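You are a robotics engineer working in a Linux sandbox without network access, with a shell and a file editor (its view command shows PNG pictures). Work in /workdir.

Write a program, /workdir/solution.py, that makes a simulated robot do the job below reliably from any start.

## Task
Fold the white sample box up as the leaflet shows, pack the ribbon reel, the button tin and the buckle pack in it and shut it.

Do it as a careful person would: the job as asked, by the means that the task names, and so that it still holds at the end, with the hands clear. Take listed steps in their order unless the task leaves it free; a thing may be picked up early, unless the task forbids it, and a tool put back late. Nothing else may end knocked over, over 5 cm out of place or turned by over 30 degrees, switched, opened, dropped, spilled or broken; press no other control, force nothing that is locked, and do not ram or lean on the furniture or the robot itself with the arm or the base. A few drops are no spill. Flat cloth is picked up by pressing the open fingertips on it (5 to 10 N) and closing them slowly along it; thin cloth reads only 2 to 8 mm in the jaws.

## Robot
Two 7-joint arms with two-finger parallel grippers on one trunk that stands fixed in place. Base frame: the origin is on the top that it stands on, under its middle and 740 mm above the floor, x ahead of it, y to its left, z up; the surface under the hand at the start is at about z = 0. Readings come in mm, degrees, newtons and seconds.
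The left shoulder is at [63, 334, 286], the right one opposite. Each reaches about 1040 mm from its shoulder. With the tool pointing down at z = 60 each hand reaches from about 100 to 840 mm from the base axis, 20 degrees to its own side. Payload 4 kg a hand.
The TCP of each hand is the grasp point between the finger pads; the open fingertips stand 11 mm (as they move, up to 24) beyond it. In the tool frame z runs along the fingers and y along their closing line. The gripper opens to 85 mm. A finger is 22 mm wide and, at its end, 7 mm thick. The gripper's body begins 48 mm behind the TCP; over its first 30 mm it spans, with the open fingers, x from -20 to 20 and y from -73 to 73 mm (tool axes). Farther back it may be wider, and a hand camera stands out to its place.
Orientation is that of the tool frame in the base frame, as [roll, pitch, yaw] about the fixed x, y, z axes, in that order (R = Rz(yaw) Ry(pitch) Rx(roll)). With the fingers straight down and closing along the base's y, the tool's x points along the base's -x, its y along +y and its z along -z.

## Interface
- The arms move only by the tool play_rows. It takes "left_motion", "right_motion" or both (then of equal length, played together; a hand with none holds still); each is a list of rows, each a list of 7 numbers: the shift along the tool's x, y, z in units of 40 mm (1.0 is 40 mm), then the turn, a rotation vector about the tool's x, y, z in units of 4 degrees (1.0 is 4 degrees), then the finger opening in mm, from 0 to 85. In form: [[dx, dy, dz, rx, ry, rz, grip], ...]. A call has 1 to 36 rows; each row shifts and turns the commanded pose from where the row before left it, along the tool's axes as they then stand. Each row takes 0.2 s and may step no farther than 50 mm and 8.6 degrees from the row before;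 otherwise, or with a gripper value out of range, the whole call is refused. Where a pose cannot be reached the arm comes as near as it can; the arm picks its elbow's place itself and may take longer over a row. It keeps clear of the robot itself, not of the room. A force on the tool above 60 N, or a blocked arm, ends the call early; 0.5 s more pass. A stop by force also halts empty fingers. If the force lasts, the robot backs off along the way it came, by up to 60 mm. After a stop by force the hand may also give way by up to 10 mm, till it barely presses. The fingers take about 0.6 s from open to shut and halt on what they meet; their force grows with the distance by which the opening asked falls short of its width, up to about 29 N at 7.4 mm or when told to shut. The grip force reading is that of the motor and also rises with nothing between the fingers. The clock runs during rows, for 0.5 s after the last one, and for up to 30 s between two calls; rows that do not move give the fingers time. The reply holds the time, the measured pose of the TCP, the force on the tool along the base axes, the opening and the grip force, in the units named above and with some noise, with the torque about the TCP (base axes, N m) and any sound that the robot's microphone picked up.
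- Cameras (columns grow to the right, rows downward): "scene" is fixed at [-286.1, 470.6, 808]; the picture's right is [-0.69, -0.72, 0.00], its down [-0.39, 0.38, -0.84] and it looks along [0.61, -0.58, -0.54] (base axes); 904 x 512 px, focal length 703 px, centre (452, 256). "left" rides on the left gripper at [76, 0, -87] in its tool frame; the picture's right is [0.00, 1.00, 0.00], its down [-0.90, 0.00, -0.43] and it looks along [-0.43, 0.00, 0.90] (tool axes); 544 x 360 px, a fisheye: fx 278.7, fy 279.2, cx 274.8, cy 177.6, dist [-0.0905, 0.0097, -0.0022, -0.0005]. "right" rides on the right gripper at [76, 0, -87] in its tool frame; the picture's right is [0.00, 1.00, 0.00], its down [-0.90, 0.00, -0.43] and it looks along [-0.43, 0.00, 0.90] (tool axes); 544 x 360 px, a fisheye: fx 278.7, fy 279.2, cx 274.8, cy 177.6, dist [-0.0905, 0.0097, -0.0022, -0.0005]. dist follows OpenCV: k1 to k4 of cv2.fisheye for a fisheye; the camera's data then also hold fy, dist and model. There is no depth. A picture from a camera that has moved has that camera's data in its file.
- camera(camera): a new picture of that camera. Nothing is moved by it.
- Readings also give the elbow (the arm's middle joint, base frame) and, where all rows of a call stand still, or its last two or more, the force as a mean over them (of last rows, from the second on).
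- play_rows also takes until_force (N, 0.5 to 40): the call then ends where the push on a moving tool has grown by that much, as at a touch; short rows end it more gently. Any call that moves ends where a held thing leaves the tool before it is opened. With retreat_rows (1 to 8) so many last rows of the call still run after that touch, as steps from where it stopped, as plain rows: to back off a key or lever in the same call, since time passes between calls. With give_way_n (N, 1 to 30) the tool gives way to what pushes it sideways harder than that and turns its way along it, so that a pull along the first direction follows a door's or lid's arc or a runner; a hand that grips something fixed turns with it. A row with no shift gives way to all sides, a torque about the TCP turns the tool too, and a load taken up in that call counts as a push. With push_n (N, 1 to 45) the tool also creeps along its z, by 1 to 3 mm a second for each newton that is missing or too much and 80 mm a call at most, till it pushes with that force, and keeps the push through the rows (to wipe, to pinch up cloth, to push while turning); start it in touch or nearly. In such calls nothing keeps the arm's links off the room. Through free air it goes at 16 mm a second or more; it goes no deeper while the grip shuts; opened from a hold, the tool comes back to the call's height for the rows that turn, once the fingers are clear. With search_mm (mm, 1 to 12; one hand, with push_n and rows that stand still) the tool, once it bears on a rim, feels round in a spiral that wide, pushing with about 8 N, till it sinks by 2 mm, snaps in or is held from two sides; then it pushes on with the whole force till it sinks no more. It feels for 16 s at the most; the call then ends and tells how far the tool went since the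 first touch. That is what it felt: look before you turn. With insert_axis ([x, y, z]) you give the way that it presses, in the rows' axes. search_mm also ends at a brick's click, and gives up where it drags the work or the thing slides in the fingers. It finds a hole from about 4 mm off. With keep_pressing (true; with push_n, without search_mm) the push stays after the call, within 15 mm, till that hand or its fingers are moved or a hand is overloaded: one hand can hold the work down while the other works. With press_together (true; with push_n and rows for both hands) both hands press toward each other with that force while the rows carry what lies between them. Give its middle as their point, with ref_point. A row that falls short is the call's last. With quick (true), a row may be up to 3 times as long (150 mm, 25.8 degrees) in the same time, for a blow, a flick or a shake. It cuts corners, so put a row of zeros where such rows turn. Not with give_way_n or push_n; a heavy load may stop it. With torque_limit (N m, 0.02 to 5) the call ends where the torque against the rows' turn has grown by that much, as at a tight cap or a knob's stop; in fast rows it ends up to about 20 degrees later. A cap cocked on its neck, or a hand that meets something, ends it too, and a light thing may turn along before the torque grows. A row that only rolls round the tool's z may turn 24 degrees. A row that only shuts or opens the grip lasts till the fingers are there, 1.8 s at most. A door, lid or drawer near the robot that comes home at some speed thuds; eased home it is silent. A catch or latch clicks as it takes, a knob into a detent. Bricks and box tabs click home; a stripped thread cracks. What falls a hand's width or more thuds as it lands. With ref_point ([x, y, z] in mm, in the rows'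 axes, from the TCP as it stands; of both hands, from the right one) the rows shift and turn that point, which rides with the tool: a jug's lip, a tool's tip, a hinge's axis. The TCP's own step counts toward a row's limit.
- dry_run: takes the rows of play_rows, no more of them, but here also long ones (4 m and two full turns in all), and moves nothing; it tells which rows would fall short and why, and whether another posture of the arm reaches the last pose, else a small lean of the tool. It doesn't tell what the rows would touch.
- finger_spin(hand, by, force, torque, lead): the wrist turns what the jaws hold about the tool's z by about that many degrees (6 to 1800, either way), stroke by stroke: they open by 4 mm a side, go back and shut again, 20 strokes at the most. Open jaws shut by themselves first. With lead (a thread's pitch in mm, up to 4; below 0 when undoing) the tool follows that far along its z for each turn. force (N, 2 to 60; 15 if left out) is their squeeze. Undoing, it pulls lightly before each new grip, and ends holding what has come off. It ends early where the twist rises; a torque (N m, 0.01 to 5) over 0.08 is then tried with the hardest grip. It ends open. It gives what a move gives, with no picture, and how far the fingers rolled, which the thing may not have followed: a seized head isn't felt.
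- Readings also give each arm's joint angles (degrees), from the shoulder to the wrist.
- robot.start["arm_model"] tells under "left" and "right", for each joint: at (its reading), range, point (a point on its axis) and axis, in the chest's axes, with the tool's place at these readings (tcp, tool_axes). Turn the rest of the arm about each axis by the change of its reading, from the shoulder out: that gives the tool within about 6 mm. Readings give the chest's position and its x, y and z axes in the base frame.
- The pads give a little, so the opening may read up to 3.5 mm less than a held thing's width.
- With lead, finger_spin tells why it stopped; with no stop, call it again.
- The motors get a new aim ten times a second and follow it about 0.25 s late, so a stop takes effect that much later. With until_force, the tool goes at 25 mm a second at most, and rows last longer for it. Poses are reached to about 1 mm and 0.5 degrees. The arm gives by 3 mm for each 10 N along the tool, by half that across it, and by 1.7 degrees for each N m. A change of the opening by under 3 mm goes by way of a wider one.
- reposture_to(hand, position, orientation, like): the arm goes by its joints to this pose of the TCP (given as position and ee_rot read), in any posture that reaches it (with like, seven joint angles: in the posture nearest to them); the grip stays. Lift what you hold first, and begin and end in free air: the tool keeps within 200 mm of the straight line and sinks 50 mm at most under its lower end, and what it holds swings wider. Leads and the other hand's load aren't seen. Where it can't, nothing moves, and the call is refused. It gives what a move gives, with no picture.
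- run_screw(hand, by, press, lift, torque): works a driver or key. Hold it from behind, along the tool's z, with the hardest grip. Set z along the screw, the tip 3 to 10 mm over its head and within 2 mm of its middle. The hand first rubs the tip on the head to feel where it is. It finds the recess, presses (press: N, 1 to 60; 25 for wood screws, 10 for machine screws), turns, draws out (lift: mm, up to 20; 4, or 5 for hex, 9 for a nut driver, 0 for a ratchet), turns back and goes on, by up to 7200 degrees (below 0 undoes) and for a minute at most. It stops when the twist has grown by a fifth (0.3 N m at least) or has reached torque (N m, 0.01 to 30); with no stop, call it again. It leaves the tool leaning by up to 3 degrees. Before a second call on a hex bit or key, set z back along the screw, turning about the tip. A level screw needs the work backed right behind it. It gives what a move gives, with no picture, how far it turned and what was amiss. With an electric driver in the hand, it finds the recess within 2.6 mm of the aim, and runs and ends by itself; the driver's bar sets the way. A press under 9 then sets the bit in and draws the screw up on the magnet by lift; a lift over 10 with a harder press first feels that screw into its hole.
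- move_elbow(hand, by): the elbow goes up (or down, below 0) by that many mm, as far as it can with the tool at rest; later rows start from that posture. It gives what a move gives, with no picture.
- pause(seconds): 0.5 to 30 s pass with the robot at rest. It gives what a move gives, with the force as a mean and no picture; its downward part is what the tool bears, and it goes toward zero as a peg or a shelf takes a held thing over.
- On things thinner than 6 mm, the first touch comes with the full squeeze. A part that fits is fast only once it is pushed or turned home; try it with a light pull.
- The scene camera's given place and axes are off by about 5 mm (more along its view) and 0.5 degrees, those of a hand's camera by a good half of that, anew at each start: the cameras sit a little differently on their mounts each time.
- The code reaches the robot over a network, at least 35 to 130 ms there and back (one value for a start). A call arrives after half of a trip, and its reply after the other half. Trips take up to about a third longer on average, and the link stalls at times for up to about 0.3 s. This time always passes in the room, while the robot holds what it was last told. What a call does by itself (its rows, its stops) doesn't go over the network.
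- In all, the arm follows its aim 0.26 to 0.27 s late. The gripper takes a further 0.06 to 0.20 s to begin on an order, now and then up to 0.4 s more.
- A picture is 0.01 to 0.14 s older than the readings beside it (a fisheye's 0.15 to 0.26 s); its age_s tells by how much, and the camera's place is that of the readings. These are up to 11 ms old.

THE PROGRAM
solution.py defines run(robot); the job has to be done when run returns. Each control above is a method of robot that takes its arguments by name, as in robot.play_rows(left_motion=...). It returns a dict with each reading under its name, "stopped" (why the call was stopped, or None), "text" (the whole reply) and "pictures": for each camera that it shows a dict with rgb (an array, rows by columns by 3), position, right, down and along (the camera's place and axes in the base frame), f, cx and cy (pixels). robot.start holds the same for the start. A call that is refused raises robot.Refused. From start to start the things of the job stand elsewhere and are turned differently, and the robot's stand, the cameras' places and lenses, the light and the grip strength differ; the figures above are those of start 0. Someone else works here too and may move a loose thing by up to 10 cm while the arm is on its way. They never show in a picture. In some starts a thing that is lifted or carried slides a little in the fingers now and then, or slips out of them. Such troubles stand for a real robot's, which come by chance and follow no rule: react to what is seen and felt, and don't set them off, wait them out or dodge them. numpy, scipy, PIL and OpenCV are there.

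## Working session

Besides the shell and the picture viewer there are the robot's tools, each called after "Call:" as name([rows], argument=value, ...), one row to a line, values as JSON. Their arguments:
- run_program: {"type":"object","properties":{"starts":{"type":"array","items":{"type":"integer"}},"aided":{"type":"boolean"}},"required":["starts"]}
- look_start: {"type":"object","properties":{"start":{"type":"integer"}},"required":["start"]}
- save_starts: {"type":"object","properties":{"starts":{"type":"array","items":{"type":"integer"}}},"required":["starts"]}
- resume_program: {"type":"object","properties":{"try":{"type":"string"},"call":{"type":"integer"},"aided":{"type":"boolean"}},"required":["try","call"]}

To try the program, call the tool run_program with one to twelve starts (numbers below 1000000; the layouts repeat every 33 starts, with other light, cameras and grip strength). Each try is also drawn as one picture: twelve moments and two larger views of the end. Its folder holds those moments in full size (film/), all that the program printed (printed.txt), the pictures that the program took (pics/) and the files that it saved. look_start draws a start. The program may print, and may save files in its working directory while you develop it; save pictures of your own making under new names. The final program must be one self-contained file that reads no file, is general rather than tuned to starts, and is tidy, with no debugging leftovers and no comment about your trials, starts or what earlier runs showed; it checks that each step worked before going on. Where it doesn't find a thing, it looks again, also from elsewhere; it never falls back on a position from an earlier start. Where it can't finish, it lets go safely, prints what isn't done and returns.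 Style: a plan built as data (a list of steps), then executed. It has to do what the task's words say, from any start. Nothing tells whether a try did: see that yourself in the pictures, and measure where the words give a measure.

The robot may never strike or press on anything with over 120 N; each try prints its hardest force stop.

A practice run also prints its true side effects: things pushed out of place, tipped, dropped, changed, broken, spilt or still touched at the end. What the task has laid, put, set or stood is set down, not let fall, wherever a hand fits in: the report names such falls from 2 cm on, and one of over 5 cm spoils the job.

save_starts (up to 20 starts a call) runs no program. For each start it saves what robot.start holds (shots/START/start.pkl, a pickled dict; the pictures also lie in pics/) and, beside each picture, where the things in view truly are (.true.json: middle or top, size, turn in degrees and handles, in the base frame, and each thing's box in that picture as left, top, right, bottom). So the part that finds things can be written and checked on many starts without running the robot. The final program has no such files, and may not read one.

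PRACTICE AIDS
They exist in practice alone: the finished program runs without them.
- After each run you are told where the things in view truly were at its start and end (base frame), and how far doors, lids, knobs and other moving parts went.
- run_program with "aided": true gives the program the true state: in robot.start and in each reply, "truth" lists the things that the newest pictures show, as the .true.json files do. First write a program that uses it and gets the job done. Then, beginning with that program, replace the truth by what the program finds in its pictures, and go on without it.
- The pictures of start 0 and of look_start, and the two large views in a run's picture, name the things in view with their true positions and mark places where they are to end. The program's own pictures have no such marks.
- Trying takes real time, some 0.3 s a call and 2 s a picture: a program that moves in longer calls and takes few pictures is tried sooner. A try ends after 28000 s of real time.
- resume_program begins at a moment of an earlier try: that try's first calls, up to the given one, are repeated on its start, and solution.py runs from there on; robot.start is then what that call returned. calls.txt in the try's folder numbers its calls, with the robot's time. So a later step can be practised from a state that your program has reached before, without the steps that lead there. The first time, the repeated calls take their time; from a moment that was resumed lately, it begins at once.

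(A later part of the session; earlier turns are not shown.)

```bash
cd /workdir; cat dev/b_ways.py
```

```text
# ---------------------------------------------------------------- ways to do a stroke

class Way:
    """One way to do a stroke: named runs of poses (p, R, gap) in the box frame, and what speaks against it."""

    def __init__(self, cost, hands=HANDS, pick=None, **runs):
        self.cost, self.hands, self.pick, self.runs = cost, hands, pick, runs
        poses = [pose for run in runs.values() for pose in run[:-1:3] + run[-1:]]
        self.start = poses[0]
        self.P, self.R, gaps = (np.array(column) for column in zip(*poses))
        self.centres = hand_centres(self.P, self.R, gaps)


class Finger:
    """The part of a hand that pushes toward a side: the pad of one finger, or the narrow side of the shut fingers."""

    def __init__(self, toward, roll, back=0, gap=0, side=0, foremost=False):
        self.gap = float(gap)
        self.R = turn(toward * side) @ turn(np.cross(toward, Z) * back) @ downward(bearing(toward) + roll)
        ahead = toward @ self.R
        if roll % 180:
            edge = [(x, (1 if foremost else -1) * np.sign(ahead[1]) * gap / 2, tip_length(gap)) for x in (-11, 11)]
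        else:
            edge = [(11 * np.sign(ahead[0]), y, tip_length(gap)) for y in (-7, 7)]
        edge = np.array(edge) @ self.R.T
        self.reach = edge.mean(0)
        self.reach[2] = edge[:, 2].min()

    def at(self, point):
        return point - self.reach, self.R, self.gap


def lowest_tip(R, gap):
    """How far the fingertips reach below the TCP."""
    return -min((R @ vec(x, y, tip_length(gap)))[2] for x in (-11, 11) for y in (-gap / 2 - 7, gap / 2 + 7))


def clear_of(ways, card, margin=4, skip=0):
    """The ways whose hand, but for its first balls, keeps off these points."""
    tree = cKDTree(card)
    return [w for w in ways if (tree.query(w.centres[:, skip:])[0] - HAND_RADII[skip:]).min() > margin]


def swung(outward, angle):
    return cos(angle) * outward + sin(angle) * Z


def on_panel(crease, outward, angle, radius):
    """A point on the back of a panel that is bent up by angle."""
    return crease + radius * swung(outward, angle) + CARD / 2 * swung(outward, angle - 90)


def hold_ways(points, leans=(0, 12, 24, 36)):
    """Ways to press on the card with the shut fingers."""
    ways = []
    for lean in leans:
        for toward in np.arange(0, 360, 30) if lean else [0]:
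            for roll in np.arange(0, 360, 45):
                R = downward(toward + roll, lean * heading(toward))
                back = lowest_tip(R, 0) * Z - R[:, 2] * vec(24, 24, 0)
                ways += [Way(lean / 20, down=[(p + back - h * R[:, 2], R, 0.0) for h in (40, 0)]) for p in points]
    return ways


def lift_runs(finger, crease, outward, width, arc):
    """Down beside a flat panel's edge, against it, and up with it; arc lists angles and how far to press in at each."""
    foot = crease * vec(1, 1, 0) + width * outward
    return dict(near=[finger.at(foot + 12 * outward + 25 * Z), finger.at(foot + 7 * outward + 4 * Z)],
                lift=[finger.at(crease + (width - by) * swung(outward, a) - CARD / 2 * Z) for a, by in [(0, 0), *arc]])


def fold_ways(name, places, up_to):
    """Ways to lift a flat panel by its edge, to get under it where it has sprung back to, and to bend it over."""
    _, middle, outward, outline = PANELS[name]
    width = ((outline - middle[:2]) @ outward[:2]).max()
    ways = []
    for shift, roll in product(places, (90, -90)):
        crease = middle + CARD / 2 * Z + shift * np.cross(Z, outward)
        wide, narrow = Finger(-outward, roll, 4.5, 60), Finger(-outward, roll, 10, 36)
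        off, *beside = [wide.at(crease + (width + by) * swung(outward, a)) for a, by in ((52, 14), (28, 10), (2, 8))]
        under = [wide.at(crease + (width * cos(a) - 1) * outward + max(width * sin(a) - 15, 1.5) * Z) for a in (22, 33, 46, 60, 80)]
        over = [narrow.at(on_panel(crease, outward, a, width - 11)) for a in np.r_[95:up_to - 4:10, up_to]]
        away = over[-2::-2] + [(over[0][0] + 30 * Z + 10 * outward, *over[0][1:])]
        ways.append(Way(0, **lift_runs(wide, crease, outward, width, [(13, 0.7), (26, 1.3), (39, 2), (52, 2)]),
                        off=[off], beside=beside, under=under, over=over, away=away))
    return ways


def ear_ways(name, up_to):
    """Ways to sweep an ear of a standing side round to the inside."""
    side, _, end, _ = PANELS[name]
    outward = PANELS[side][2]
    hinge = (HALF_W - 0.7) * outward + EAR_Y * end
    angles = np.r_[-60:148:15, up_to, 123, 98, 80, 65]
    heights = np.r_[np.interp(angles[:-4], (0, 60, 110, 148), (12, 14, 28, 17)), 12, 10, 8, 7]
    ways = []
    for yaw in np.arange(0, 360, 45):
        R = downward(yaw)
        corners = np.array([(x, y, 0) for x in (-11, 11) for y in (-9, 9)]) @ R.T
        sweep = []
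        for a, height, radius in zip(angles, heights, np.interp(angles, (60, 105), (45, 38))):
            lengthwise, ahead = cos(a) * end - sin(a) * outward, -cos(a) * outward - sin(a) * end
            point = hinge + radius * lengthwise - (CARD / 2 + (corners @ ahead).max()) * ahead
            sweep.append((point + (height + 24) * Z, R, 0.0))
        near = [(sweep[0][0] + 8 * outward - 10 * end + h * Z, R, 0.0) for h in (50, 0)]
        ways.append(Way(0, near=near, sweep=sweep[:-4], away=sweep[-4:] + [(sweep[-1][0] + 60 * Z, R, 0.0)]))
    return ways


def front_run(x, roll, points, foremost=True):
    """Poses in which a pad is at points (y, z, lean back, gap) before or behind the front wall."""
    return [Finger(Y, roll, back, gap, foremost=foremost).at(vec(x, y, z)) for y, z, back, gap in points]


def curl_ways():
    """Ways to lift the front wall by its far edge, to stand it up against the ears and to bend its top over them."""
    ways = []
    for x, roll in product((0, -20, 20), (90, -90)):
        def run(back, gap, *points):
            return front_run(x, roll, [(y, z, back, gap) for y, z in points], False)
        ways.append(Way(
            abs(x) / 20, above=run(4.5, 60, (-209, 100)),
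            **lift_runs(Finger(Y, roll, 4.5, 60), vec(x, -HALF_D, CARD / 2), -Y, -HALF_D - INNER_END,
                        [(6, 0.6), (12, 1.2), (19, 1.9), (25, 2.5), (31, 3), (37, 3.5), (44, 2), (50, 0)]),
            down=run(4.5, 60, (-184, 57), (-209, 46), (-209, 130)),
            curl=run(10, 0, (-225, 100), (-215, 6), (-194, 6), (-188, 23), (-179, 40), (-167, 56), (-154, 71), (-138, 83),
                     (-118, 89), (-96, 92), (-72, 91), (-60, 82), (-53, 69), (-50, 55), (-50, 48)),
            away=run(10, 0, (-53, 69), (-72, 93), (-108, 115), (-150, 130))))
    return ways


def lock_ways():
    """Ways to roll the inner wall down between the fingers, to pinch it home by its very edge and to press its
    tabs in.  The runs that lead to the pinch start from a wall that is curled, that has sprung open again, or that stands."""
    ways = []
    for x, roll in product((0, -20, 20), (90, -90)):
        def run(*points, foremost=True):
            return front_run(x, roll, points, foremost)
        ways.append(Way(
            abs(x) / 20,
            curled=run((-150, 115, 10, 50), (-135, 80, 10, 50), (-112, 84, 12, 50), (-94, 87, 15, 50), (-72, 86, 20, 50),
                       (-58, 78, 20, 50), (-49, 68, 20, 50), (-45, 56, 20, 50), (-46, 46, 18, 46), (-49, 36, 14, 42),
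                       (-51, 24, 9, 39)),
            sprung=run((-140, 90, 25, 46), (-128, 40, 25, 46), (-108, 44, 25, 46), (-90, 46, 22, 46), (-88, 44, 8, 42),
                       (-88, 32, 0, 36), (-88, 20, 0, 36), foremost=False),
            standing=run((-53, 80, 0, 36), (-53, 20, 0, 36)),
            down=run((-53, 13, 4, 36), (-53, 2, 2, 36)),
            pinch=run(*[(gap - 89.5, 3, 2, gap) for gap in (30, 24, 18, 12)], (-84, 3, 2, 0)),
            top=[front_run(at, roll, [(-79, 64, 0, 0)])[0] for at in (x, -45, 45)]))
    return ways


BACK_CREASE, LID_HINGE = vec(0, HALF_D, CARD / 2), vec(0, HALF_D, CARD / 2 + WALL)
LID_LENGTH = FLAP_Y - LID_Y


def swing_ways():
    """Ways to take the lid by its flap and to swing it up.  The pull keeps the lid's own crease straight, and
    the hand tilts along so that the flap keeps its bend."""
    ways = []
    for x, yaw, side, most in product((0, -40, 40), (0, 180), (0, -20, 20), (42, 32, 22)):
        def arc(angles, gap, by=np.zeros(3)):
            tilts = turn(np.outer(np.minimum(angles, most), X))
            return [(BACK_CREASE + x * X + (WALL + LID_LENGTH + 1.5) * swung(Y, a) + by + 16 * tilt[:, 2] - 24 * R[:, 2], R, float(gap))
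                    for a, tilt, R in zip(angles, tilts, tilts @ downward(yaw, side * X))]
        ways.append(Way(abs(side) / 20 + (42 - most) / 7, near=arc([0], 60, vec(0, 5, 130)) + arc([0], 60, 5 * Y), grip=arc([0], 0),
                        swing=arc(np.linspace(7, 66, 10), 0), away=arc((55, 45), 0) + arc([45] * 5, 60) + arc([45], 60, 50 * Z)))
    return ways


def push_ways():
    """Ways to get behind the open lid and to push it over.  The back wall has to stand before the lid bends,
    so the hand leans back, raises the lid clear of its own body and goes round the hinge to that wall."""
    ways = []
    for x, side, lean in product((0, -45, 45), (0, -15, 15, -30, 30), (40, 30)):
        def finger(angle):
            return Finger(-Y, 180, np.interp(angle, (10, 50, 100, 140), (10, lean, lean, 22)), side=side)

        def behind(angle, by=-2 * Y):
            end = BACK_CREASE + x * X + (WALL + LID_LENGTH + CARD / 2) * swung(Y, angle)
            return finger(angle).at(end + 25 * unit(finger(angle).R[:, 2] * vec(0, 1, 1)) + by)

        def on_lid(*points, share=1.0):
            return [finger(a).at(on_panel(BACK_CREASE + x * X + WALL * swung(Y, min(share * a, 90)), Y, a, r)) for a, r in points]
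        level = 90 - lean
        up = [behind(a) for a in np.linspace(10, level - 3, 6)]
        up += on_lid((level + 10, 138), (level + 21, 125), (level + 29, 70), (level + 29, 25), share=0.75)
        up += [finger(90).at(on_panel(BACK_CREASE + x * X, Y, a, r)) for a, r in ((48, 64), (32, 56), (32, 42), (50, 42), (70, 42), (90, 42))]
        ways.append(Way(
            (abs(side) + 40 - lean) / 20, near=[behind(10, vec(0, 25, 110)), behind(10, vec(0, 25, 0))], up=up,
            over=on_lid((90, -9), (92, 20), (100, 40), (110, 43), (120, 48), (130, 55), (138, 62), (145, 68)),
            lower=on_lid((152, 70)), tuck=on_lid((158, 70), (163, 70), (168, 70)),
            home=on_lid((174, 70), (178, 70), (182, 70)), front=on_lid((180, 130))))
    return ways


def guide_ways():
    """Ways to hold the box by the top of its front wall, and then to set the fingers' side just beyond that
    wall's inner edge, where it leads the flap in as a shoehorn would."""
    ways = []
    for x, (roll, back), side in product((0, -35, 35), ((180, 25), (180, 35), (0, 35)), (0, -20, 20)):
        def edge(*points):
            return [Finger(Y, roll, lean, side=side).at(vec(x, y, z)) for y, z, lean in points]
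        R = Finger(Y, roll, back, side=side).R
        hold = vec(x, -80.5, WALL + CARD / 2 + lowest_tip(R, 0)) - R[:, 2] * vec(24, 24, 0)
        ways.append(Way((back - 25 + abs(side)) / 20 + (roll == 0), down=[(hold - h * R[:, 2], R, 0.0) for h in (40, 0)],
                        ready=[(hold + by, R, 0.0) for by in (vec(0, -2, 14), vec(0, -32, 27))] + edge((-125, 80, 8)),
                        guide=edge((-108, 86, 8), (-92, 80, 8), (-82, 72, 8), (-74, 66, 8), (-66, 64, 8)),
                        yielding=edge((-69, 64, 12), (-72, 64, 16), (-125, 80, 8))))
    return ways


def grip_way(middle, yaw, lean, gap, cost=0.0, **options):
    """Down round a low thing whose underside is at middle; the tool leans about its closing line."""
    R = downward(yaw, lean * heading(yaw))
    p = middle + 16 * Z
    p = p + R[:, 2] * (middle[2] + 3 + lowest_tip(R, gap - 16) - p[2]) / R[2, 2]
    return Way(cost, down=[(p + 70 * Z, R, float(gap)), (p, R, float(gap))], **options)


def wall_ways(angles):
    """Ways to take the box by a standing wall."""
    ways = []
    for name in ("left side", "right side", "front"):
        _, middle, outward, _ = PANELS[name]
        lengthwise = np.cross(Z, outward)
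        for shift, roll, lean in product((0, -45, 45), (0, 180), (0, -25, 25)) if angles.get(name, 0) > 70 else ():
            R = downward(bearing(lengthwise) + roll, lean * lengthwise)
            p = middle - 3.4 * outward * (name == "front") + shift * lengthwise + 28 * Z - 24 * R[:, 2]
            ways.append(Way(abs(lean) / 25 + abs(shift) / 90, down=[(p + 55 * Z, R, 30.0), (p, R, 30.0)]))
    return ways
```

```bash
cd /workdir; cat dev/e_plan.py
```

```text
# ---------------------------------------------------------------- the plan

class Step:
    """What is done to which part, the ways for the working hand and for the one that holds the box down,
    the creases' angles on the way, the angles afterwards and those that the card may spring back to."""

    def __init__(self, stage, action, name, ways=(), holds=(), through=(), result=(), states=()):
        self.stage, self.action, self.name = stage, action, name
        self.ways, self.holds, self.through, self.result, self.states = ways, holds, through, dict(result), states
        self.swept, self.troubles = np.zeros((0, 3)), 0

    def __str__(self):
        return f"{self.action.replace('_', ' ')}: {self.name}"


def raised(angles, variants=({},)):
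    """The card that stands off the table in any of some variants of the creases' angles."""
    card = np.vstack([card_points({**angles, **variant}) for variant in variants])
    return card[card[:, 2] > 8]


def make_plan():
    """The steps in order.  Those of one stage may be taken in any order.  The flap is bent less than the
    other panels, as it is its spring against the front wall that keeps the lid shut."""
    def holds(*points):
        return hold_ways([vec(x, y, CARD) for x, y in points])

    def bending(name, *angles):
        return [{name: a} for a in angles]

    def square(*names):
        return dict.fromkeys(names, 90)

    floor = holds((0, 0), (0, 50), (0, -50), (-45, 0), (45, 0))
    rear = holds((0, 50), (-40, 50), (40, 50))
    lid = holds((0, 220), (0, 170), (0, 265), (-45, 220), (45, 220))
    ears = [name for name in PANELS if "ear" in name]
    rolling = [dict(front=a, top=15, inner=10) for a in (0, 25, 50, 80)]
    front_states = bending("front", 0, 8, 16, 24, 32, 41, 50, 60) + [square("front", "top", "inner")]
    lid_states = [dict(back=b, lid=l) for b in range(0, 89, 8) for l in range(-8, max(b, 32) + 9, 8)]
    plan = [
        *(Step(1, "fold", f"{s} side", fold_ways(f"{s} side", (0, -40, 40), 161), floor,
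               bending(f"{s} side", 30, 60, 90, 115, 140, 165), {f"{s} side": 92, f"{s} front ear": -42, f"{s} back ear": -42})
          for s in HANDS),
        *(Step(2, "tuck_in", ear, ear_ways(ear, 157 if "back" in ear else 148), floor, bending(ear, -42, 0, 45, 90), {ear: 85})
          for ear in ears),
        Step(3, "curl", "front", curl_ways(), rear, rolling, dict(front=50, top=53, inner=0), front_states),
        Step(4, "lock", "front", lock_ways(), rear, rolling,
             square("front", "top", "inner", "left side", "right side", "left front ear", "right front ear"), front_states),
        *(Step(5, "fold", f"{s} wing", fold_ways(f"{s} wing", (0, -25, 25), 170), lid,
               bending(f"{s} wing", 30, 60, 90, 115, 140, 165), {f"{s} wing": 96}) for s in HANDS),
        Step(5, "fold", "flap", fold_ways("flap", (0, -40, 40), 116), lid, bending("flap", 30, 60, 90, 115), {"flap": 66}),
        Step(6, "swing_up", "back", swing_ways(), holds(*product((0, -45, 45), (-35, -10))),
             bending("back", 17, 34, 51, 68), dict(back=17, lid=0, flap=63), lid_states),
        *(Step(7 + i, "pack", name, states=lid_states) for i, name in enumerate(THINGS)),
        Step(10, "shut", "lid", push_ways(), guide_ways(),
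             bending("back", 40, 65) + [dict(back=90, lid=a, flap=68) for a in (0, 20, 35, 52)],
             square("back", "lid", "flap", "left wing", "right wing", "left back ear", "right back ear"), lid_states),
    ]
    for step in plan:
        angles = {name: a for s in plan if s.stage <= step.stage and s is not step for name, a in s.result.items()}
        if step.through:
            states = np.array([card_points({**angles, **variant}, BORDERS) for variant in step.through])
            step.swept = states[(np.ptp(states, axis=0).max(1) > 5) & (states[..., 2] > 8)]
            if step.action != "shut":
                step.holds = clear_of(step.holds, raised(angles, step.through))
    return plan


# ---------------------------------------------------------------- choosing hands, ways and the box's place

def shortfall(value, wanted):
    """What it costs to have less room than wanted; with none at all it can't be done."""
    return np.where(value > 0, 4 * np.clip(1 - value / wanted, 0, 1) ** 2, np.inf)


def rate(hand, ways, pose, room, skip=0):
    """For a hand and the ways' frame at pose: (cost, way, balls of the arm) of those that can be done, best first."""
    ways = [way for way in ways if hand in way.hands]
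    if not ways:
        return []
    sizes = np.array([len(way.P) for way in ways])
    joints, elbow, _ = posture(hand, place(pose, np.vstack([w.P for w in ways])), spin(pose[2]) @ np.vstack([w.R for w in ways]))
    cost = vec(*[w.cost for w in ways]) + shortfall(np.minimum.reduceat(joints, sizes.cumsum() - sizes), 30)
    live = np.isfinite(cost)
    if not live.any():
        return []
    ways, elbow, sizes = [w for w, ok in zip(ways, live) if ok], elbow[live.repeat(sizes)], sizes[live]
    balls = arm_centres(hand, place(pose, np.vstack([w.centres for w in ways])), elbow)
    footing = np.where(balls[:, :2, 2] < 21, room.on_table(balls[:, :2]) + 5, np.inf).min(1)
    margins = np.minimum(room.clearance(balls, skip), footing) - 10
    cost = cost[live] + shortfall(np.minimum.reduceat(margins, sizes.cumsum() - sizes), 30)
    rated = zip(cost, ways, np.split(balls, sizes.cumsum()[:-1]))
    return sorted((entry for entry in rated if np.isfinite(entry[0])), key=lambda entry: entry[0])


def choose(step, pose, room, held=None, roughly=False):
    """The cheapest (cost, working hand, way, hold) for a step; held = (hand, hold) costs less, as it is there."""
    best = (np.inf, None, None, None)
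    if (room.look_up(room.space, place(pose, step.swept)) < 4).any():
        return best
    for hand in HANDS:
        strokes = rate(hand, step.ways, pose, room)[:4 if roughly else None]
        if not strokes or strokes[0][0] >= best[0]:
            continue
        if not step.holds:
            best = (strokes[0][0], hand, strokes[0][1], None)
            continue
        holds = rate(other(hand), step.holds[::len(step.holds) // 90 + 1 if roughly else 1], pose, room)
        if held and held[0] != hand and held[1] in step.holds:
            holds += [(-3, hold, balls) for _, hold, balls in rate(held[0], [held[1]], pose, room)]
        hold_costs, hold_balls = vec(*[h[0] for h in holds]), np.array([h[2][-1] for h in holds])
        for cost, way, balls in strokes:
            hopeful = np.flatnonzero(cost + hold_costs < best[0])
            for some in np.array_split(hopeful, len(hopeful) // 20 + 1):
                some = some[cost + hold_costs[some] < best[0]]
                if len(some):
                    total = cost + hold_costs[some] + shortfall(ball_gap(hold_balls[some], ARM_RADII, balls, ARM_RADII) - 25, 30)
                    if total.min() < best[0]:
                        best = (total.min(), hand, way, holds[some[total.argmin()]][1])
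    return best


def worth(steps, pose, room):
    """What is gained with the box at pose: by the next steps that can be done there, and a little by later ones."""
    gain, last_stage = 0.0, np.inf
    for step in steps:
        if step.stage > last_stage and gain == 0:
            break
        cost = choose(step, pose, room, roughly=True)[0]
        gain += max(GAIN - cost, 0) * (1 if step.stage <= last_stage else 0.3)
        if cost >= GAIN:
            last_stage = min(last_stage, step.stage)
    return gain


GAIN = 10.0
GRID_STEP, GRID_CELLS = vec(20, 20, 5), np.array([26, 26, 36])
BORNE = np.c_[np.vstack([oblong(150, 130), [(0, 150)]]), np.zeros(5)]


def slides(pose, angles, room, turning):
    """The poses that the box can be slid to, the effort of each and the index of the pose before it.
    On the way it may overhang the table's edge by more than where it is left."""
    cells = GRID_CELLS * (1, 1, turning)
    shape = 2 * cells + 1
    poses = pose + (np.indices(shape).reshape(3, -1).T - cells) * GRID_STEP
    start = len(poses) // 2
    card = np.vstack([np.unique(np.round(card_points(angles, BORDERS) / 3) * 3, axis=0), np.c_[oblong(70, 70), [10] * 4]])
    support = room.on_table(place_each(poses, BORNE)).min(1)
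    margin = support + 35
    for some in np.array_split(np.r_[start, np.flatnonzero(margin > 0)], 40):
        margin[some] = np.minimum(margin[some], room.card_clearance(poses[some], card))
    away = np.linalg.norm((poses - pose) / GRID_STEP, axis=1)
    free = margin > np.minimum(8, margin[start] - 3 + 2 * away)
    effort = 1 + 4 * np.clip(1 - np.minimum(margin, support) / 35, 0, 2) ** 2
    index = np.pad(np.where(free, np.arange(len(poses)), -1).reshape(shape), 1, constant_values=-1)
    graph = sparse.csr_matrix((len(poses), len(poses)))
    for move in list(product((-1, 0, 1), repeat=3))[:13]:
        a, b = index.ravel(), np.roll(index, move, (0, 1, 2)).ravel()
        a, b = a[(a >= 0) & (b >= 0)], b[(a >= 0) & (b >= 0)]
        graph += sparse.csr_matrix(((effort[a] + effort[b]) / 2 * np.linalg.norm(move), (a, b)), graph.shape)
    total, before = dijkstra(graph, directed=False, indices=start, return_predecessors=True)
    return poses, np.where((support > 8) | (away == 0), total, np.inf), before


def best_slide(steps, pose, angles, room, random):
    """The legs by which to slide the box to the best place for the next steps; or None, if it is best left.
    With no wall to take it by, it is dragged just so far that one can be put up."""
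    grips = wall_ways(angles)
    poses, effort, before = slides(pose, angles, room, bool(grips))
    within = np.flatnonzero(np.isfinite(effort))
    tree, values = cKDTree(poses[within] / GRID_STEP), {}

    def value(at, bother):
        gain = worth(steps, at, room) if grips else max(worth([step], at, room) for step in steps[:2])
        return gain - bother if gain > 0 else -np.inf

    def weigh(nodes):
        values.update({n: value(poses[n], 4 + effort[n] / 12 if grips else 1 + effort[n] / 3) for n in set(nodes) - set(values)})

    def best_nodes(count):
        return sorted(values, key=values.get, reverse=True)[:count]

    likely = 1 / (effort[within] + 10)
    for _ in range(4):
        weigh(random.choice(within, 300, p=likely / likely.sum()))
        if np.isfinite(max(values.values())):
            break
    for spread in (4, 3, 2, 1.5, 1):
        around = poses[best_nodes(5)].repeat(7, 0) / GRID_STEP
        weigh(within[tree.query(around + spread * random.normal(size=around.shape))[1]])
    staying = value(pose, 0)
    grips = grips or hold_ways([vec(x, y, CARD) for x, y in product((0, -40, 40), (70, 30, 0))], (0, 12))
    for node in best_nodes(25):
        path = [node]
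        while before[path[-1]] >= 0:
            path.append(before[path[-1]])
        path = poses[path[::-1]]
        path[1:-1] = (path[:-2] + 2 * path[1:-1] + path[2:]) / 4
        legs = values[node] > staying and cut_up(path, grips, angles, room)
        if legs:
            return legs
    return None


def cut_up(path, grips, angles, room):
    """Cuts a path of the box into legs (hand, grip, poses of the box), each as long as one grip lasts."""
    grips = clear_of(grips, card_points(angles), 3, 6)
    costs = {}
    for hand, grip in product(HANDS, grips):
        P, R = place_each(path, grip.P[-1:])[:, 0], spin(path[:, 2]) @ grip.R[-1]
        joints, elbow, _ = posture(hand, P, R)
        margin = room.clearance(arm_centres(hand, place_each(path, grip.centres[-1]), elbow)) - 10
        costs[hand, grip] = grip.cost + shortfall(joints - 8, 30) + shortfall(margin, 30)
    legs, at = [], 0
    while at < len(path) - 1:
        def gain(key):
            worst = np.maximum.accumulate(costs[key][at:])
            gains = np.arange(len(worst)) + 5 * (np.arange(len(worst)) == len(worst) - 1) - 2 * worst
            return gains[1:].max(), at + 1 + gains[1:].argmax()
        key = max(costs, key=gain)
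        value, end = gain(key)
        if not np.isfinite(value):
            return None
        legs.append((*key, path[at:end + 1]))
        at = end
    return legs


SLOTS = {"ribbon reel": vec(-44, -9, CARD), "button tin": vec(44, -9, CARD), "buckle pack": vec(0, 40, CARD)}


def carry_ways(name, thing, base, around, card, room):
    """Ways to set a thing down in the box, each with a way to pick it up, in its own frame, at the same lean.
    around are points of the base frame and card points of the box frame to keep clear of."""
    half = THINGS[name].max(0)
    round_ = len(THINGS[name]) > 4
    ways = []
    for hand, lean, across in product(HANDS, (0, -18, 18, -34, 34), (0,) if round_ else (0, 1)):
        gap = min(2 * half[across] + 24, 85)
        yaws = np.arange(0, 360, 15) if round_ else vec(90, 270) + 90 * across
        picks = [grip_way(base * Z, yaw, lean, gap, abs(lean) / 12 + 2.5 * across) for yaw in yaws]
        for cost, pick, _ in rate(hand, clear_of(picks, unplace(thing, around), 2), thing, room, 6)[:1]:
            ways += [grip_way(SLOTS[name], yaw, lean, 2 * half[across] + 10, cost + abs(sin(yaw)) * round_, hands=[hand], pick=pick)
                     for yaw in (np.arange(0, 360, 45) if round_ else vec(0, 180) + 90 * across)]
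    return clear_of(ways, card, 2)


def thing_points(name, pose, base):
    outline = THINGS[name]
    rim = np.vstack([along([*a, 0], [*b, 0], 6) for a, b in zip(outline, np.roll(outline, -1, 0))])
    return place(pose, np.vstack([rim + (base + h) * Z for h in (6, THING_HEIGHT)]))
```

```bash
cd /workdir; cat dev/a_core.py
```

```text
"""Folds the white sample box, packs the three trimmings in it and shuts it.

Lengths are in mm, angles in degrees, forces in N.  The box frame has its origin on the table
under the middle of the box's floor, y toward the lid and z up.
"""
import re
import time
from itertools import product

import cv2
import numpy as np
from scipy import ndimage, sparse
from scipy.sparse.csgraph import dijkstra
from scipy.spatial import cKDTree
from scipy.spatial.distance import cdist
from scipy.spatial.transform import Rotation

X, Y, Z = np.eye(3)
HANDS = ("left", "right")


class Trouble(Exception):
    """A step did not come out as it should."""


class Barred(Trouble):
    """There is no free path for a hand."""


# ---------------------------------------------------------------- geometry

def vec(*values):
    return np.array(values, float)


def unit(v):
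    return v / np.linalg.norm(v, axis=-1, keepdims=True)


def sin(a):
    return np.sin(np.radians(a))


def cos(a):
    return np.cos(np.radians(a))


def bearing(v):
    return np.degrees(np.arctan2(v[..., 1], v[..., 0]))


def heading(a):
    return np.stack([cos(a), sin(a), np.zeros_like(a, dtype=float)], -1)


def wrap(a):
    return (a + 180) % 360 - 180


def turn(rotvec):
    return Rotation.from_rotvec(rotvec, degrees=True).as_matrix()


def spin(a):
    return turn(np.multiply.outer(a, Z))


def angle_between(R0, R1):
    return np.degrees(Rotation.from_matrix(R0.T @ R1).magnitude())


def downward(yaw, lean=np.zeros(3)):
    """A tool that points down with its x toward yaw; the wrist then leans by the level vector lean."""
    return turn(np.cross(Z, lean)) @ spin(yaw) @ np.diag([1.0, -1.0, -1.0])


def place(pose, points):
    """Points of a frame that lies on the table at pose = (x, y, yaw), in the base frame."""
    return points @ spin(pose[2]).T + vec(pose[0], pose[1], 0)


def place_each(poses, points):
    return points @ spin(poses[:, 2]).transpose(0, 2, 1) + poses[:, None] * vec(1, 1, 0)


def unplace(pose, points):
    return (points - vec(pose[0], pose[1], 0)) @ spin(pose[2])


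def segment_distance(points, a, b):
    d = points - a
    t = np.clip(d @ (b - a) / ((b - a) @ (b - a)), 0, 1)
    return np.linalg.norm(d - t[..., None] * (b - a), axis=-1)


def along(a, b, step):
    return np.linspace(a, b, max(2, int(np.ceil(np.linalg.norm(np.subtract(b, a)) / step)) + 1))


def inside(polygon, points):
    """Whether the points lie in a convex polygon."""
    edges = np.roll(polygon, -1, 0) - polygon
    d = points[..., None, :2] - polygon
    side = edges[:, 0] * d[..., 1] - edges[:, 1] * d[..., 0]
    return (side >= 0).all(-1) | (side <= 0).all(-1)


def both_sides(*right_half):
    return [*right_half, *[(-x, y) for x, y in right_half[::-1]]]


def oblong(width, length):
    return np.array(both_sides((width / 2, -length / 2), (width / 2, length / 2)))


def oblong_distance(outline, points):
    beyond = abs(points[..., :2]) - outline.max(0)
    return np.linalg.norm(np.maximum(beyond, 0), axis=-1) + np.minimum(beyond.max(-1), 0)


def disc(width):
    return width / 2 * heading(np.arange(0, 360, 15))[:, :2]


# ---------------------------------------------------------------- the box

CARD = 3.0
HALF_W, HALF_D, WALL = 96.5, 86.6, 51.0
EAR_Y, LID_HALF_W, LID_Y, FLAP_Y = 83.2, 92.1, 137.6, 300.5
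TOP_Y, INNER_Y, INNER_END = -137.6, -144.4, -192.3


def blank_panels():
    """name: (parent, point of the crease, direction from the crease into the panel, outline), as cut."""
    panels = {
        "floor": (None, None, None, both_sides((HALF_W, -HALF_D), (HALF_W, HALF_D))),
        "front": ("floor", -HALF_D * Y, -Y, both_sides((HALF_W, TOP_Y), (HALF_W, -HALF_D))),
        "top": ("front", TOP_Y * Y, -Y, both_sides((92.5, INNER_Y), (92.5, TOP_Y))),
        "inner": ("top", INNER_Y * Y, -Y, both_sides((90, INNER_END), (93.8, INNER_Y))),
        "back": ("floor", HALF_D * Y, Y, both_sides((95, HALF_D), (95, LID_Y))),
        "lid": ("back", LID_Y * Y, Y, both_sides((LID_HALF_W, LID_Y), (LID_HALF_W, FLAP_Y))),
        "flap": ("lid", FLAP_Y * Y, Y, both_sides((88, FLAP_Y), (75.5, 343.3))),
    }
    for s, hand in ((-1, "left"), (1, "right")):
        def mirrored(*points, ys=1):
            return [(s * x, ys * y) for x, y in points]
        panels[hand + " side"] = ("floor", s * HALF_W * X, s * X,
                                  mirrored((HALF_W, -EAR_Y), (147.3, -EAR_Y), (147.3, EAR_Y), (HALF_W, EAR_Y)))
        panels[hand + " wing"] = ("lid", s * LID_HALF_W * X + 231 * Y, s * X,
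                                  mirrored((LID_HALF_W, 142), (103, 147), (118, 163), (128, 180), (134.7, 193),
                                           (134.7, 277.5), (LID_HALF_W, 295)))
        for ys, end in ((-1, "front"), (1, "back")):
            panels[f"{hand} {end} ear"] = (hand + " side", ys * EAR_Y * Y, ys * Y,
                                           mirrored((98.5, EAR_Y), (145.4, EAR_Y), (145.4, 123), (135.7, 141.3),
                                                    (98.5, 141.3), ys=ys))
    return {name: (*p[:3], np.array(p[3], float)) for name, p in panels.items()}


PANELS = blank_panels()


def panel_frames(angles):
    """For each panel, (R, t) that takes its flat points to the box frame with the creases at these angles."""
    frames = {"floor": (np.eye(3), np.zeros(3))}
    for name, (parent, point, outward, _) in PANELS.items():
        if parent:
            R0, t0 = frames[parent]
            R = turn(np.cross(outward, Z) * angles.get(name, 0))
            pivot = point + CARD / 2 * Z
            frames[name] = (R0 @ R, R0 @ (pivot - R @ pivot) + t0)
    return frames


def panel_samples(outline, step=12):
    rim = np.vstack([along(a, b, step) for a, b in zip(outline, np.roll(outline, -1, 0))])
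    lo, hi = outline.min(0), outline.max(0)
    grid = np.mgrid[lo[0]:hi[0]:step, lo[1]:hi[1]:step].reshape(2, -1).T
    flat = np.vstack([rim, grid[inside(outline, grid)]])
    return np.c_[flat, np.full(len(flat), CARD / 2)]


SAMPLES = {name: panel_samples(panel[3]) for name, panel in PANELS.items()}
BORDERS = {name: np.vstack([along([*a, CARD / 2], [*b, CARD / 2], 25)[1:] for a, b in zip(outline, np.roll(outline, -1, 0))])
           for name, (*_, outline) in PANELS.items()}


def card_points(angles, samples=SAMPLES):
    """Points all over the card, or along the panels' borders, in the box frame."""
    return np.vstack([samples[name] @ R.T + t for name, (R, t) in panel_frames(angles).items()])


# ---------------------------------------------------------------- the robot's shape and reach

UPPER_ARM, FOREARM, WRIST_TO_TCP = 420.8, 314.3, 309.5
SHOULDER = {"left": vec(60, 330, 285.7), "right": vec(60, -330, 285.7)}
POLE = [(vec(0, 0, 0), vec(0, 0, 40), 52), (vec(-80, 0, 105), vec(52, 0, 105), 34),
        (vec(0, 0, 110), vec(-250, 0, 1060), 32)]
FEET = [(s * vec(1, 1, 0), s + 10 * Z, 50) for s in SHOULDER.values()]
FIXED_BALLS = np.array([(*p, r) for a, b, r in POLE + FEET for p in along(a, b, r)])


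def other(hand):
    return HANDS[1 - HANDS.index(hand)]


def tip_length(gap):
    """How far the fingertips stand beyond the TCP."""
    return np.interp(gap, (0, 20, 40, 60, 85), (24, 24.2, 22.8, 18.8, 11.2))


def hand_balls(gap):
    """Balls (x, y, z, radius) that cover a hand, in the tool frame; the fingers' come first."""
    tip, y = tip_length(gap), gap / 2
    pairs = [(0, y + 3, tip - 10, 11), (0, y + 5, tip - 28, 12), (0, y + 12, tip - 48, 17),
             (0, 28 + 0.7 * y, tip - 68, 19), (0, 44 + 0.25 * y, -64 - 0.25 * y, 20), (0, 18, -74, 26),
             (56, 28, -152, 25)]
    singles = [(0, 0, -112, 41), (-42, 0, -102, 22), (80, 0, -100, 23), (52, 0, -112, 14),
               (0, 0, -150, 39), (0, 0, -190, 39), (0, 0, -230, 39), (0, 0, -268, 42), (0, 0, -WRIST_TO_TCP, 50)]
    return np.array([(x, s * y, z, r) for x, y, z, r in pairs for s in (1, -1)] + singles)


def hand_centres(P, R, gap):
    """Centres (n, balls, 3) of a hand's balls at n poses."""
    gaps = np.broadcast_to(gap, len(P))
    kinds, index = np.unique(gaps, return_inverse=True)
    local = np.array([hand_balls(g)[:, :3] for g in kinds])[index]
    return P[:, None] + local @ R.transpose(0, 2, 1)


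HAND_RADII = hand_balls(0)[:, 3]
FOREARM_AT, UPPER_AT = vec(0.17, 0.34, 0.5, 0.67, 0.84, 1.0), vec(0.15, 0.3, 0.45, 0.6, 0.75, 0.88)
ARM_RADII = np.r_[HAND_RADII, 44, 44, 46, 48, 50, 58, np.full(6, 52)]


def arm_centres(hand, centres, elbow):
    """Adds the balls of the forearm and the upper arm to those of a hand."""
    wrist, shoulder = centres[:, -1], SHOULDER[hand]
    return np.concatenate([centres, wrist[:, None] + FOREARM_AT[:, None] * (elbow - wrist)[:, None],
                           shoulder + UPPER_AT[:, None] * (elbow - shoulder)[:, None]], 1)


def posture(hand, P, R):
    """The elbow-up posture at n poses: the room left to the joints' ends (as mm), the elbow, the last joint."""
    axis = R[:, :, 2]
    reach = P - WRIST_TO_TCP * axis - SHOULDER[hand]
    d = np.linalg.norm(reach, axis=1)
    toward = reach / d[:, None]
    hinge = unit(np.cross(Z, toward))
    first = np.clip((UPPER_ARM ** 2 - FOREARM ** 2 + d ** 2) / (2 * d), 0, UPPER_ARM)
    upper = first[:, None] * toward + np.sqrt(UPPER_ARM ** 2 - first ** 2)[:, None] * np.cross(toward, hinge)
    forearm = unit(reach - upper)
    bend = np.degrees(np.arccos(np.clip((forearm * axis).sum(1), -1, 1)))
    wrist_hinge = np.cross(forearm, axis)
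    wrist_hinge = unit(wrist_hinge * np.sign((wrist_hinge * hinge).sum(1))[:, None] + 0.1 * hinge)
    roll = np.degrees(np.arctan2((wrist_hinge * R[:, :, 0]).sum(1), -(wrist_hinge * R[:, :, 1]).sum(1)))
    room = np.min([722 - d, d - 246, 3 * (115 - bend), 1.5 * (170 - abs(roll)), 2 * (170 - abs(bearing(reach))),
                   np.hypot(reach[:, 0], reach[:, 1]) - 120], 0)
    return room, SHOULDER[hand] + upper, roll


def arm_balls(hand, poses):
    """Centres of the whole arm's balls at poses (p, R, gap)."""
    P, R, gaps = (np.array(column) for column in zip(*poses))
    return arm_centres(hand, hand_centres(P, R, gaps), posture(hand, P, R)[1])


def to_chart(hand, P, R):
    """Poses as (bearing, radius and height of the wrist, lean out and across, roll): straight lines
    in these terms keep the tool pointing down and never wind the wrist past its end."""
    wrist = P - WRIST_TO_TCP * R[:, :, 2] - SHOULDER[hand] * vec(1, 1, 0)
    azimuth = bearing(wrist)
    local = spin(-azimuth) @ R
    up = -local[:, :, 2]
    lean = np.degrees(np.arccos(np.clip(up[:, 2], -1, 1)))[:, None] * heading(bearing(up))
    roll = bearing((turn(-np.cross(Z, lean)) @ local)[:, :, 0])
    return np.c_[azimuth, np.hypot(wrist[:, 0], wrist[:, 1]), wrist[:, 2], lean[:, :2], roll]


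def from_chart(hand, C):
    R = spin(C[:, 0]) @ downward(C[:, 5], np.c_[C[:, 3:5], np.zeros(len(C))])
    wrist = SHOULDER[hand] * vec(1, 1, 0) + C[:, 1:2] * heading(C[:, 0]) + C[:, 2:3] * Z
    return wrist + WRIST_TO_TCP * R[:, :, 2], R


CHART_SCALE = vec(8, 1, 1, 5.5, 5.5, 3)
OPEN_AIR = (-160, 240, 380, -15, -15, -150), (160, 660, 900, 15, 15, 150)
TUCKED_IN = (-160, 222, 420, 10, -8, -150), (160, 240, 480, 20, 8, 150)


TABLE, BOARD, BOARD_HEIGHT = oblong(1500, 800), oblong(100, 280), 9.0
LEAFLET_W, LEAFLET_TOP, LEAFLET_HEEL = 420, vec(0, 135, 265), vec(0, 193, 0)
THING_HEIGHT, CLUTTER_HEIGHT = 18.5, 110.0


class Room:
    """Distances to what the arms and the box must keep clear of.  The wall is behind the table's +y edge."""

    STEP, CORNER, CELLS = 12.0, vec(-840, -1200, 0), (166, 201, 76)

    def __init__(self, table, leaflet, board, clutter):
        self.table, self.board = table, board
        grid = np.moveaxis(np.indices(self.CELLS), 0, -1) * self.STEP + self.CORNER
        ground, z = grid[:, :, :1], grid[:1, :1, :, 2]
        wall = TABLE[:, 1].max() + 5 - unplace(table, ground)[..., 1]
        low = [(oblong_distance(BOARD, unplace(board, ground)), BOARD_HEIGHT + THING_HEIGHT),
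               (cKDTree(clutter).query(ground)[0] - 10, CLUTTER_HEIGHT)]
        q = unplace(leaflet, grid)
        aside = np.maximum(abs(q[..., 0]) - LEAFLET_W / 2, 0)
        q[..., 0] = 0
        tent = np.hypot(aside, np.min([segment_distance(q, np.zeros(3), end) for end in (LEAFLET_TOP, LEAFLET_HEEL)], 0)) - 5
        self.plan = np.min([wall, tent[:, :, :1], *(d for d, _ in low)], 0)[..., 0]
        self.space = np.minimum(tent, wall)
        for d, height in low:
            self.space = np.minimum(self.space, np.hypot(np.maximum(d, 0), np.maximum(z - height, 0)))
        for a, b, r in POLE + FEET:
            self.space = np.minimum(self.space, segment_distance(grid, a, b) - r)

    def look_up(self, field, points):
        cells = np.moveaxis((points - self.CORNER) / self.STEP, -1, 0)[:field.ndim]
        return ndimage.map_coordinates(field, cells, order=1, mode="nearest")

    def clearance(self, centres, skip=0):
        """Of whole arms (n, balls, 3), but for their first balls and the root of the upper arm."""
        keep = np.r_[skip:len(ARM_RADII) - len(UPPER_AT), -3, -2, -1]
        return (self.look_up(self.space, centres[:, keep]) - ARM_RADII[keep]).min(1)

    def card_clearance(self, poses, card):
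        """Of points of the box at many poses.  Flat card passes under the robot's feet."""
        flat = card[:, 2] < CARD + 2
        return np.hstack([self.look_up(self.plan, place_each(poses, card[flat])),
                          self.look_up(self.space, place_each(poses, card[~flat]))]).min(1)

    def on_table(self, points):
        """How far the points lie within the table's edges."""
        return -oblong_distance(TABLE, unplace(self.table, points))


def ball_gap(a, radii_a, b, radii_b):
    """Least gap of each of n sets of balls a (n, k, 3) to all the balls b (..., m, 3)."""
    b = b.reshape(-1, 3)
    d = cdist(a.reshape(-1, 3), b) - np.resize(radii_b, len(b))
    return (d.min(1).reshape(a.shape[:2]) - radii_a).min(1)


def connect(start, goal, advance, sample):
    """A path between two points, found by growing a tree from each; or None.
    advance(a, b) tells how far one gets from a straight toward b."""
    trees = [[start]], [[goal]]
    for i in range(800):
        aim, branches = sample(), {}
        for side in (i % 2, 1 - i % 2):
            near = min(trees[side], key=lambda branch: np.linalg.norm(branch[-1] - aim))
            aim = advance(near[-1], aim)
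            branches[side] = near + [aim]
            trees[side].append(branches[side])
        if branches[0][-1] is branches[1][-1]:
            break
    else:
        return None
    points = branches[0] + branches[1][-2::-1]
    points = [point for a, b in zip(points, points[1:]) for point in along(a, b, 120)[1:]]
    path = [start]
    while points:
        far = next((k for k in range(len(points) - 1, 0, -1) if advance(path[-1], points[k]) is points[k]), 0)
        path, points = path + [points[far]], points[far + 1:]
    return path


# ---------------------------------------------------------------- moving the arms

class Arms:
    """The robot's controls, in terms of poses in the base frame."""

    def __init__(self, robot):
        self.robot = robot
        self.reply = robot.start
        self.gap = {hand: 85.0 for hand in HANDS}
        self.carried, self.clicks = None, 0
        self.random = np.random.default_rng(0)

    def call(self, control, **arguments):
        self.reply = getattr(self.robot, control)(**arguments)
        self.clicks += str(self.reply.get("heard")).count("click")

    def pose(self, hand):
        return (vec(*self.reply[hand + "_position"]),
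                Rotation.from_euler("xyz", self.reply[hand + "_ee_rot"], degrees=True).as_matrix())

    def force(self, hand):
        return vec(*self.reply[hand + "_contact_force"])

    def chart(self, hand):
        return to_chart(hand, *(part[None] for part in self.pose(hand)))[0]

    def centres(self, hand):
        p, R = self.pose(hand)
        return arm_centres(hand, hand_centres(p[None], R[None], self.gap[hand]), vec(*self.reply[hand + "_elbow"])[None])

    def rows(self, hand, poses, step, twist):
        """The rows that lead through the poses, each with the pose that it ends at."""
        p, R = self.pose(hand)
        rows = []
        for p1, R1, *gap in poses:
            self.gap[hand] = float(gap[0]) if gap else self.gap[hand]
            rotvec = Rotation.from_matrix(R.T @ R1).as_rotvec(degrees=True)
            n = int(np.ceil(max(np.linalg.norm(p1 - p) / step, np.linalg.norm(rotvec) / twist, 1)))
            shift = (p1 - p) / n
            for _ in range(n):
                row = [*(R.T @ shift / 40).tolist(), *(rotvec / n / 4).tolist(), self.gap[hand]]
                p, R = p + shift, R @ turn(rotvec / n)
                rows.append((row, (p, R, self.gap[hand])))
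        return rows

    def play(self, hand, poses, step=48, twist=8.4, push=None, **options):
        """Moves through poses (p, R) or (p, R, gap); push is a force (base frame) to keep up meanwhile.
        Returns whether a stop ended the move.  Card that slides off an empty hand doesn't stop it."""
        while poses:
            if push is not None:
                options.update(push_n=float(np.linalg.norm(push)), insert_axis=unit(push @ self.pose(hand)[1]).tolist())
            rows, ends = zip(*self.rows(hand, poses, step, twist))
            self.call("play_rows", **{hand + "_motion": list(rows[:36])}, **options)
            stop, done = self.reply["stopped"], 36
            if stop:
                if "left the tool" not in stop or self.carried:
                    return True
                done = max(1, int(re.search(r"row (\d+)", stop)[1]) - 1)
            poses = ends[done:]
        return False

    def move(self, hand, poses, **options):
        """The same, where nothing should stop the hand."""
        if self.play(hand, poses, **options) or np.linalg.norm(self.pose(hand)[0] - poses[-1][0]) > 25:
            raise Trouble(f"the {hand} hand was stopped on its way")

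    def can_follow(self, hand, poses):
        """Asks the robot, with nothing moving, whether the hand gets to all these poses."""
        gap = self.gap[hand]
        rows = [row for row, _ in self.rows(hand, poses[::-1 - len(poses) // 36][::-1], 1000, 180)]
        self.gap[hand] = gap
        text = self.robot.dry_run(**{hand + "_motion": rows})["text"]
        return all(float(by) < 3 for by in re.findall(r"short by ([\d.]+) mm", text))

    def reach(self, hand, p, R, within=0.8):
        """Goes straight to a pose and takes out the error that a long move leaves."""
        for _ in range(3):
            if np.linalg.norm(self.pose(hand)[0] - p) < within and angle_between(self.pose(hand)[1], R) < 1:
                return
            self.move(hand, [(p, R)])
        if np.linalg.norm(self.pose(hand)[0] - p) > within + 3:
            raise Trouble(f"the {hand} hand does not reach its pose")

    def raise_elbow(self, hand):
        """Brings the elbow back to where the plans take it to be."""
        highest = posture(hand, *(part[None] for part in self.pose(hand)))[1][0]
        if np.linalg.norm(highest - self.reply[hand + "_elbow"]) > 60:
            self.call("move_elbow", hand=hand, by=400)

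    def rise(self, hand, radius, height):
        """Takes a hand high up and its arm into the posture that the plans take it to have."""
        here, side = self.chart(hand), 1 if hand == "right" else -1
        self.play(hand, self.thin_out(hand, [here, np.r_[here[:2], max(here[2], 690), here[3:]]]))
        last_joint = np.clip(self.reply[hand + "_joint angles"][-1], -120, 120)
        goal = vec(here[0], radius, height, 0, 0, side * last_joint)
        (p,), (R,) = from_chart(hand, goal[None])
        try:
            self.call("reposture_to", hand=hand, position=p.tolist(),
                      orientation=Rotation.from_matrix(R).as_euler("xyz", degrees=True).tolist(),
                      like=vec(side * here[0], 10, 0, 70, 0, 100, last_joint).tolist())
        except self.robot.Refused:
            self.play(hand, self.thin_out(hand, [self.chart(hand), goal]))
            self.raise_elbow(hand)

    def turned_over(self, hand):
        """Whether the arm has got into the posture in which its first joint points away from the hand."""
        first = self.reply[hand + "_joint angles"][0] * (1 if hand == "right" else -1)
        return abs(first - self.chart(hand)[0]) > 85

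    def travel(self, hand, route):
        """Follows a route in stretches, as the elbow lags on a long one.  Returns whether it got to the end."""
        for start in range(0, len(route), 12):
            stretch = route[start:start + 12]
            if self.play(hand, stretch) or np.linalg.norm(self.pose(hand)[0] - stretch[-1][0]) > 25:
                return False
            self.raise_elbow(hand)
        return True

    def shift(self, hand, by, **options):
        p, R = self.pose(hand)
        return self.play(hand, [(p + by, R)], **options)

    def touch(self, hand, by, force=2.5):
        return self.shift(hand, by, step=5, until_force=force)

    def stay(self, hand, rows, **options):
        return self.play(hand, [self.pose(hand)] * rows, **options)

    def set_gap(self, hand, gap):
        if gap != self.gap[hand]:
            self.gap[hand] = float(gap)
            self.call("play_rows", **{hand + "_motion": [[0, 0, 0, 0, 0, 0, float(gap)]]})

    def close(self, hand):
        """Shuts the fingers and gives the width of what is between them."""
        self.gap[hand] = 0.0
        self.call("play_rows", **{hand + "_motion": [[0, 0, 0, 0, 0, 0, 0]]})
        return self.reply[hand + "_finger_gap"]

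    def pause(self, hand, seconds):
        """Gives the mean force on a hand meanwhile."""
        self.call("pause", seconds=seconds)
        return vec(*self.reply[hand + "_mean force"])

    def picture(self, camera):
        return self.robot.camera(camera=camera)["pictures"][camera]

    def balls(self):
        """Balls (x, y, z, radius) that cover the whole robot."""
        return np.vstack([FIXED_BALLS, *(np.c_[self.centres(hand)[0], ARM_RADII] for hand in HANDS)])

    def route(self, hand, p, R, gap, room, card, margin=22, behind=0):
        """Poses that lead the hand to (p, R), clear of the room, the card and the other arm; or None.
        The elbow gets no farther behind the shoulder than told, since there the arm may turn over into another posture."""
        others, tree = self.centres(other(hand)), cKDTree(card)
        widest = max(gap, self.gap[hand])

        def clearance(C):
            P, Rs = from_chart(hand, C)
            joints, elbow, _ = posture(hand, P, Rs)
            hands = [hand_centres(P, Rs, g) for g in {gap, widest}]
            arm = arm_centres(hand, hands[0], elbow)
            ahead = ((elbow - SHOULDER[hand]) * heading(C[:, 0])).sum(1) + margin + behind - 12
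            return np.min([joints + margin, ahead, room.clearance(arm), ball_gap(arm, ARM_RADII, others, ARM_RADII) - 5]
                          + [(np.minimum(tree.query(h)[0], h[..., 2]) - HAND_RADII).min(1) for h in hands], 0)

        here = self.pose(hand)
        ends = to_chart(hand, np.array([here[0], p]), np.array([here[1], R])) * CHART_SCALE
        at_ends = np.minimum(clearance(ends / CHART_SCALE), margin) - 3

        def advance(a, b):
            C = along(a, b, 16)
            blocked = clearance(C / CHART_SCALE) < np.minimum((at_ends + 0.15 * cdist(C, ends)).min(1), margin)
            return C[max(blocked.argmax() - 2, 0)] if blocked.any() else b

        def sample():
            kind = self.random.integers(3)
            if kind == 2:
                return ends[self.random.integers(2)] + self.random.normal(size=6) * 90 + 100 * np.eye(6)[2]
            return self.random.uniform(*(OPEN_AIR, TUCKED_IN)[kind]) * CHART_SCALE

        for rise in (0, 40, 90, 160, 250, 330):
            lifted = ends.copy()
            lifted[:, 2] = np.maximum(ends[:, 2], ends[:, 2].min() + rise)
            path = [ends[0], *lifted, ends[1]] if rise else list(ends)
            if all(advance(a, b) is b for a, b in zip(path, path[1:])):
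                break
        else:
            path = connect(*ends, advance, sample) if at_ends[1] > -15 else None
        return path and self.thin_out(hand, np.array(path) / CHART_SCALE)

    @staticmethod
    def thin_out(hand, path):
        """Poses along a path of the chart, each as far from the last as one row goes."""
        poses = []
        for a, b in zip(path, path[1:]):
            P, R = from_chart(hand, along(a * CHART_SCALE, b * CHART_SCALE, 4) / CHART_SCALE)
            last = 0
            for i in range(1, len(P)):
                if i == len(P) - 1 or np.linalg.norm(P[i + 1] - P[last]) > 47 or angle_between(R[last], R[i + 1]) > 8.2:
                    poses.append((P[i], R[i]))
                    last = i
        return poses
```

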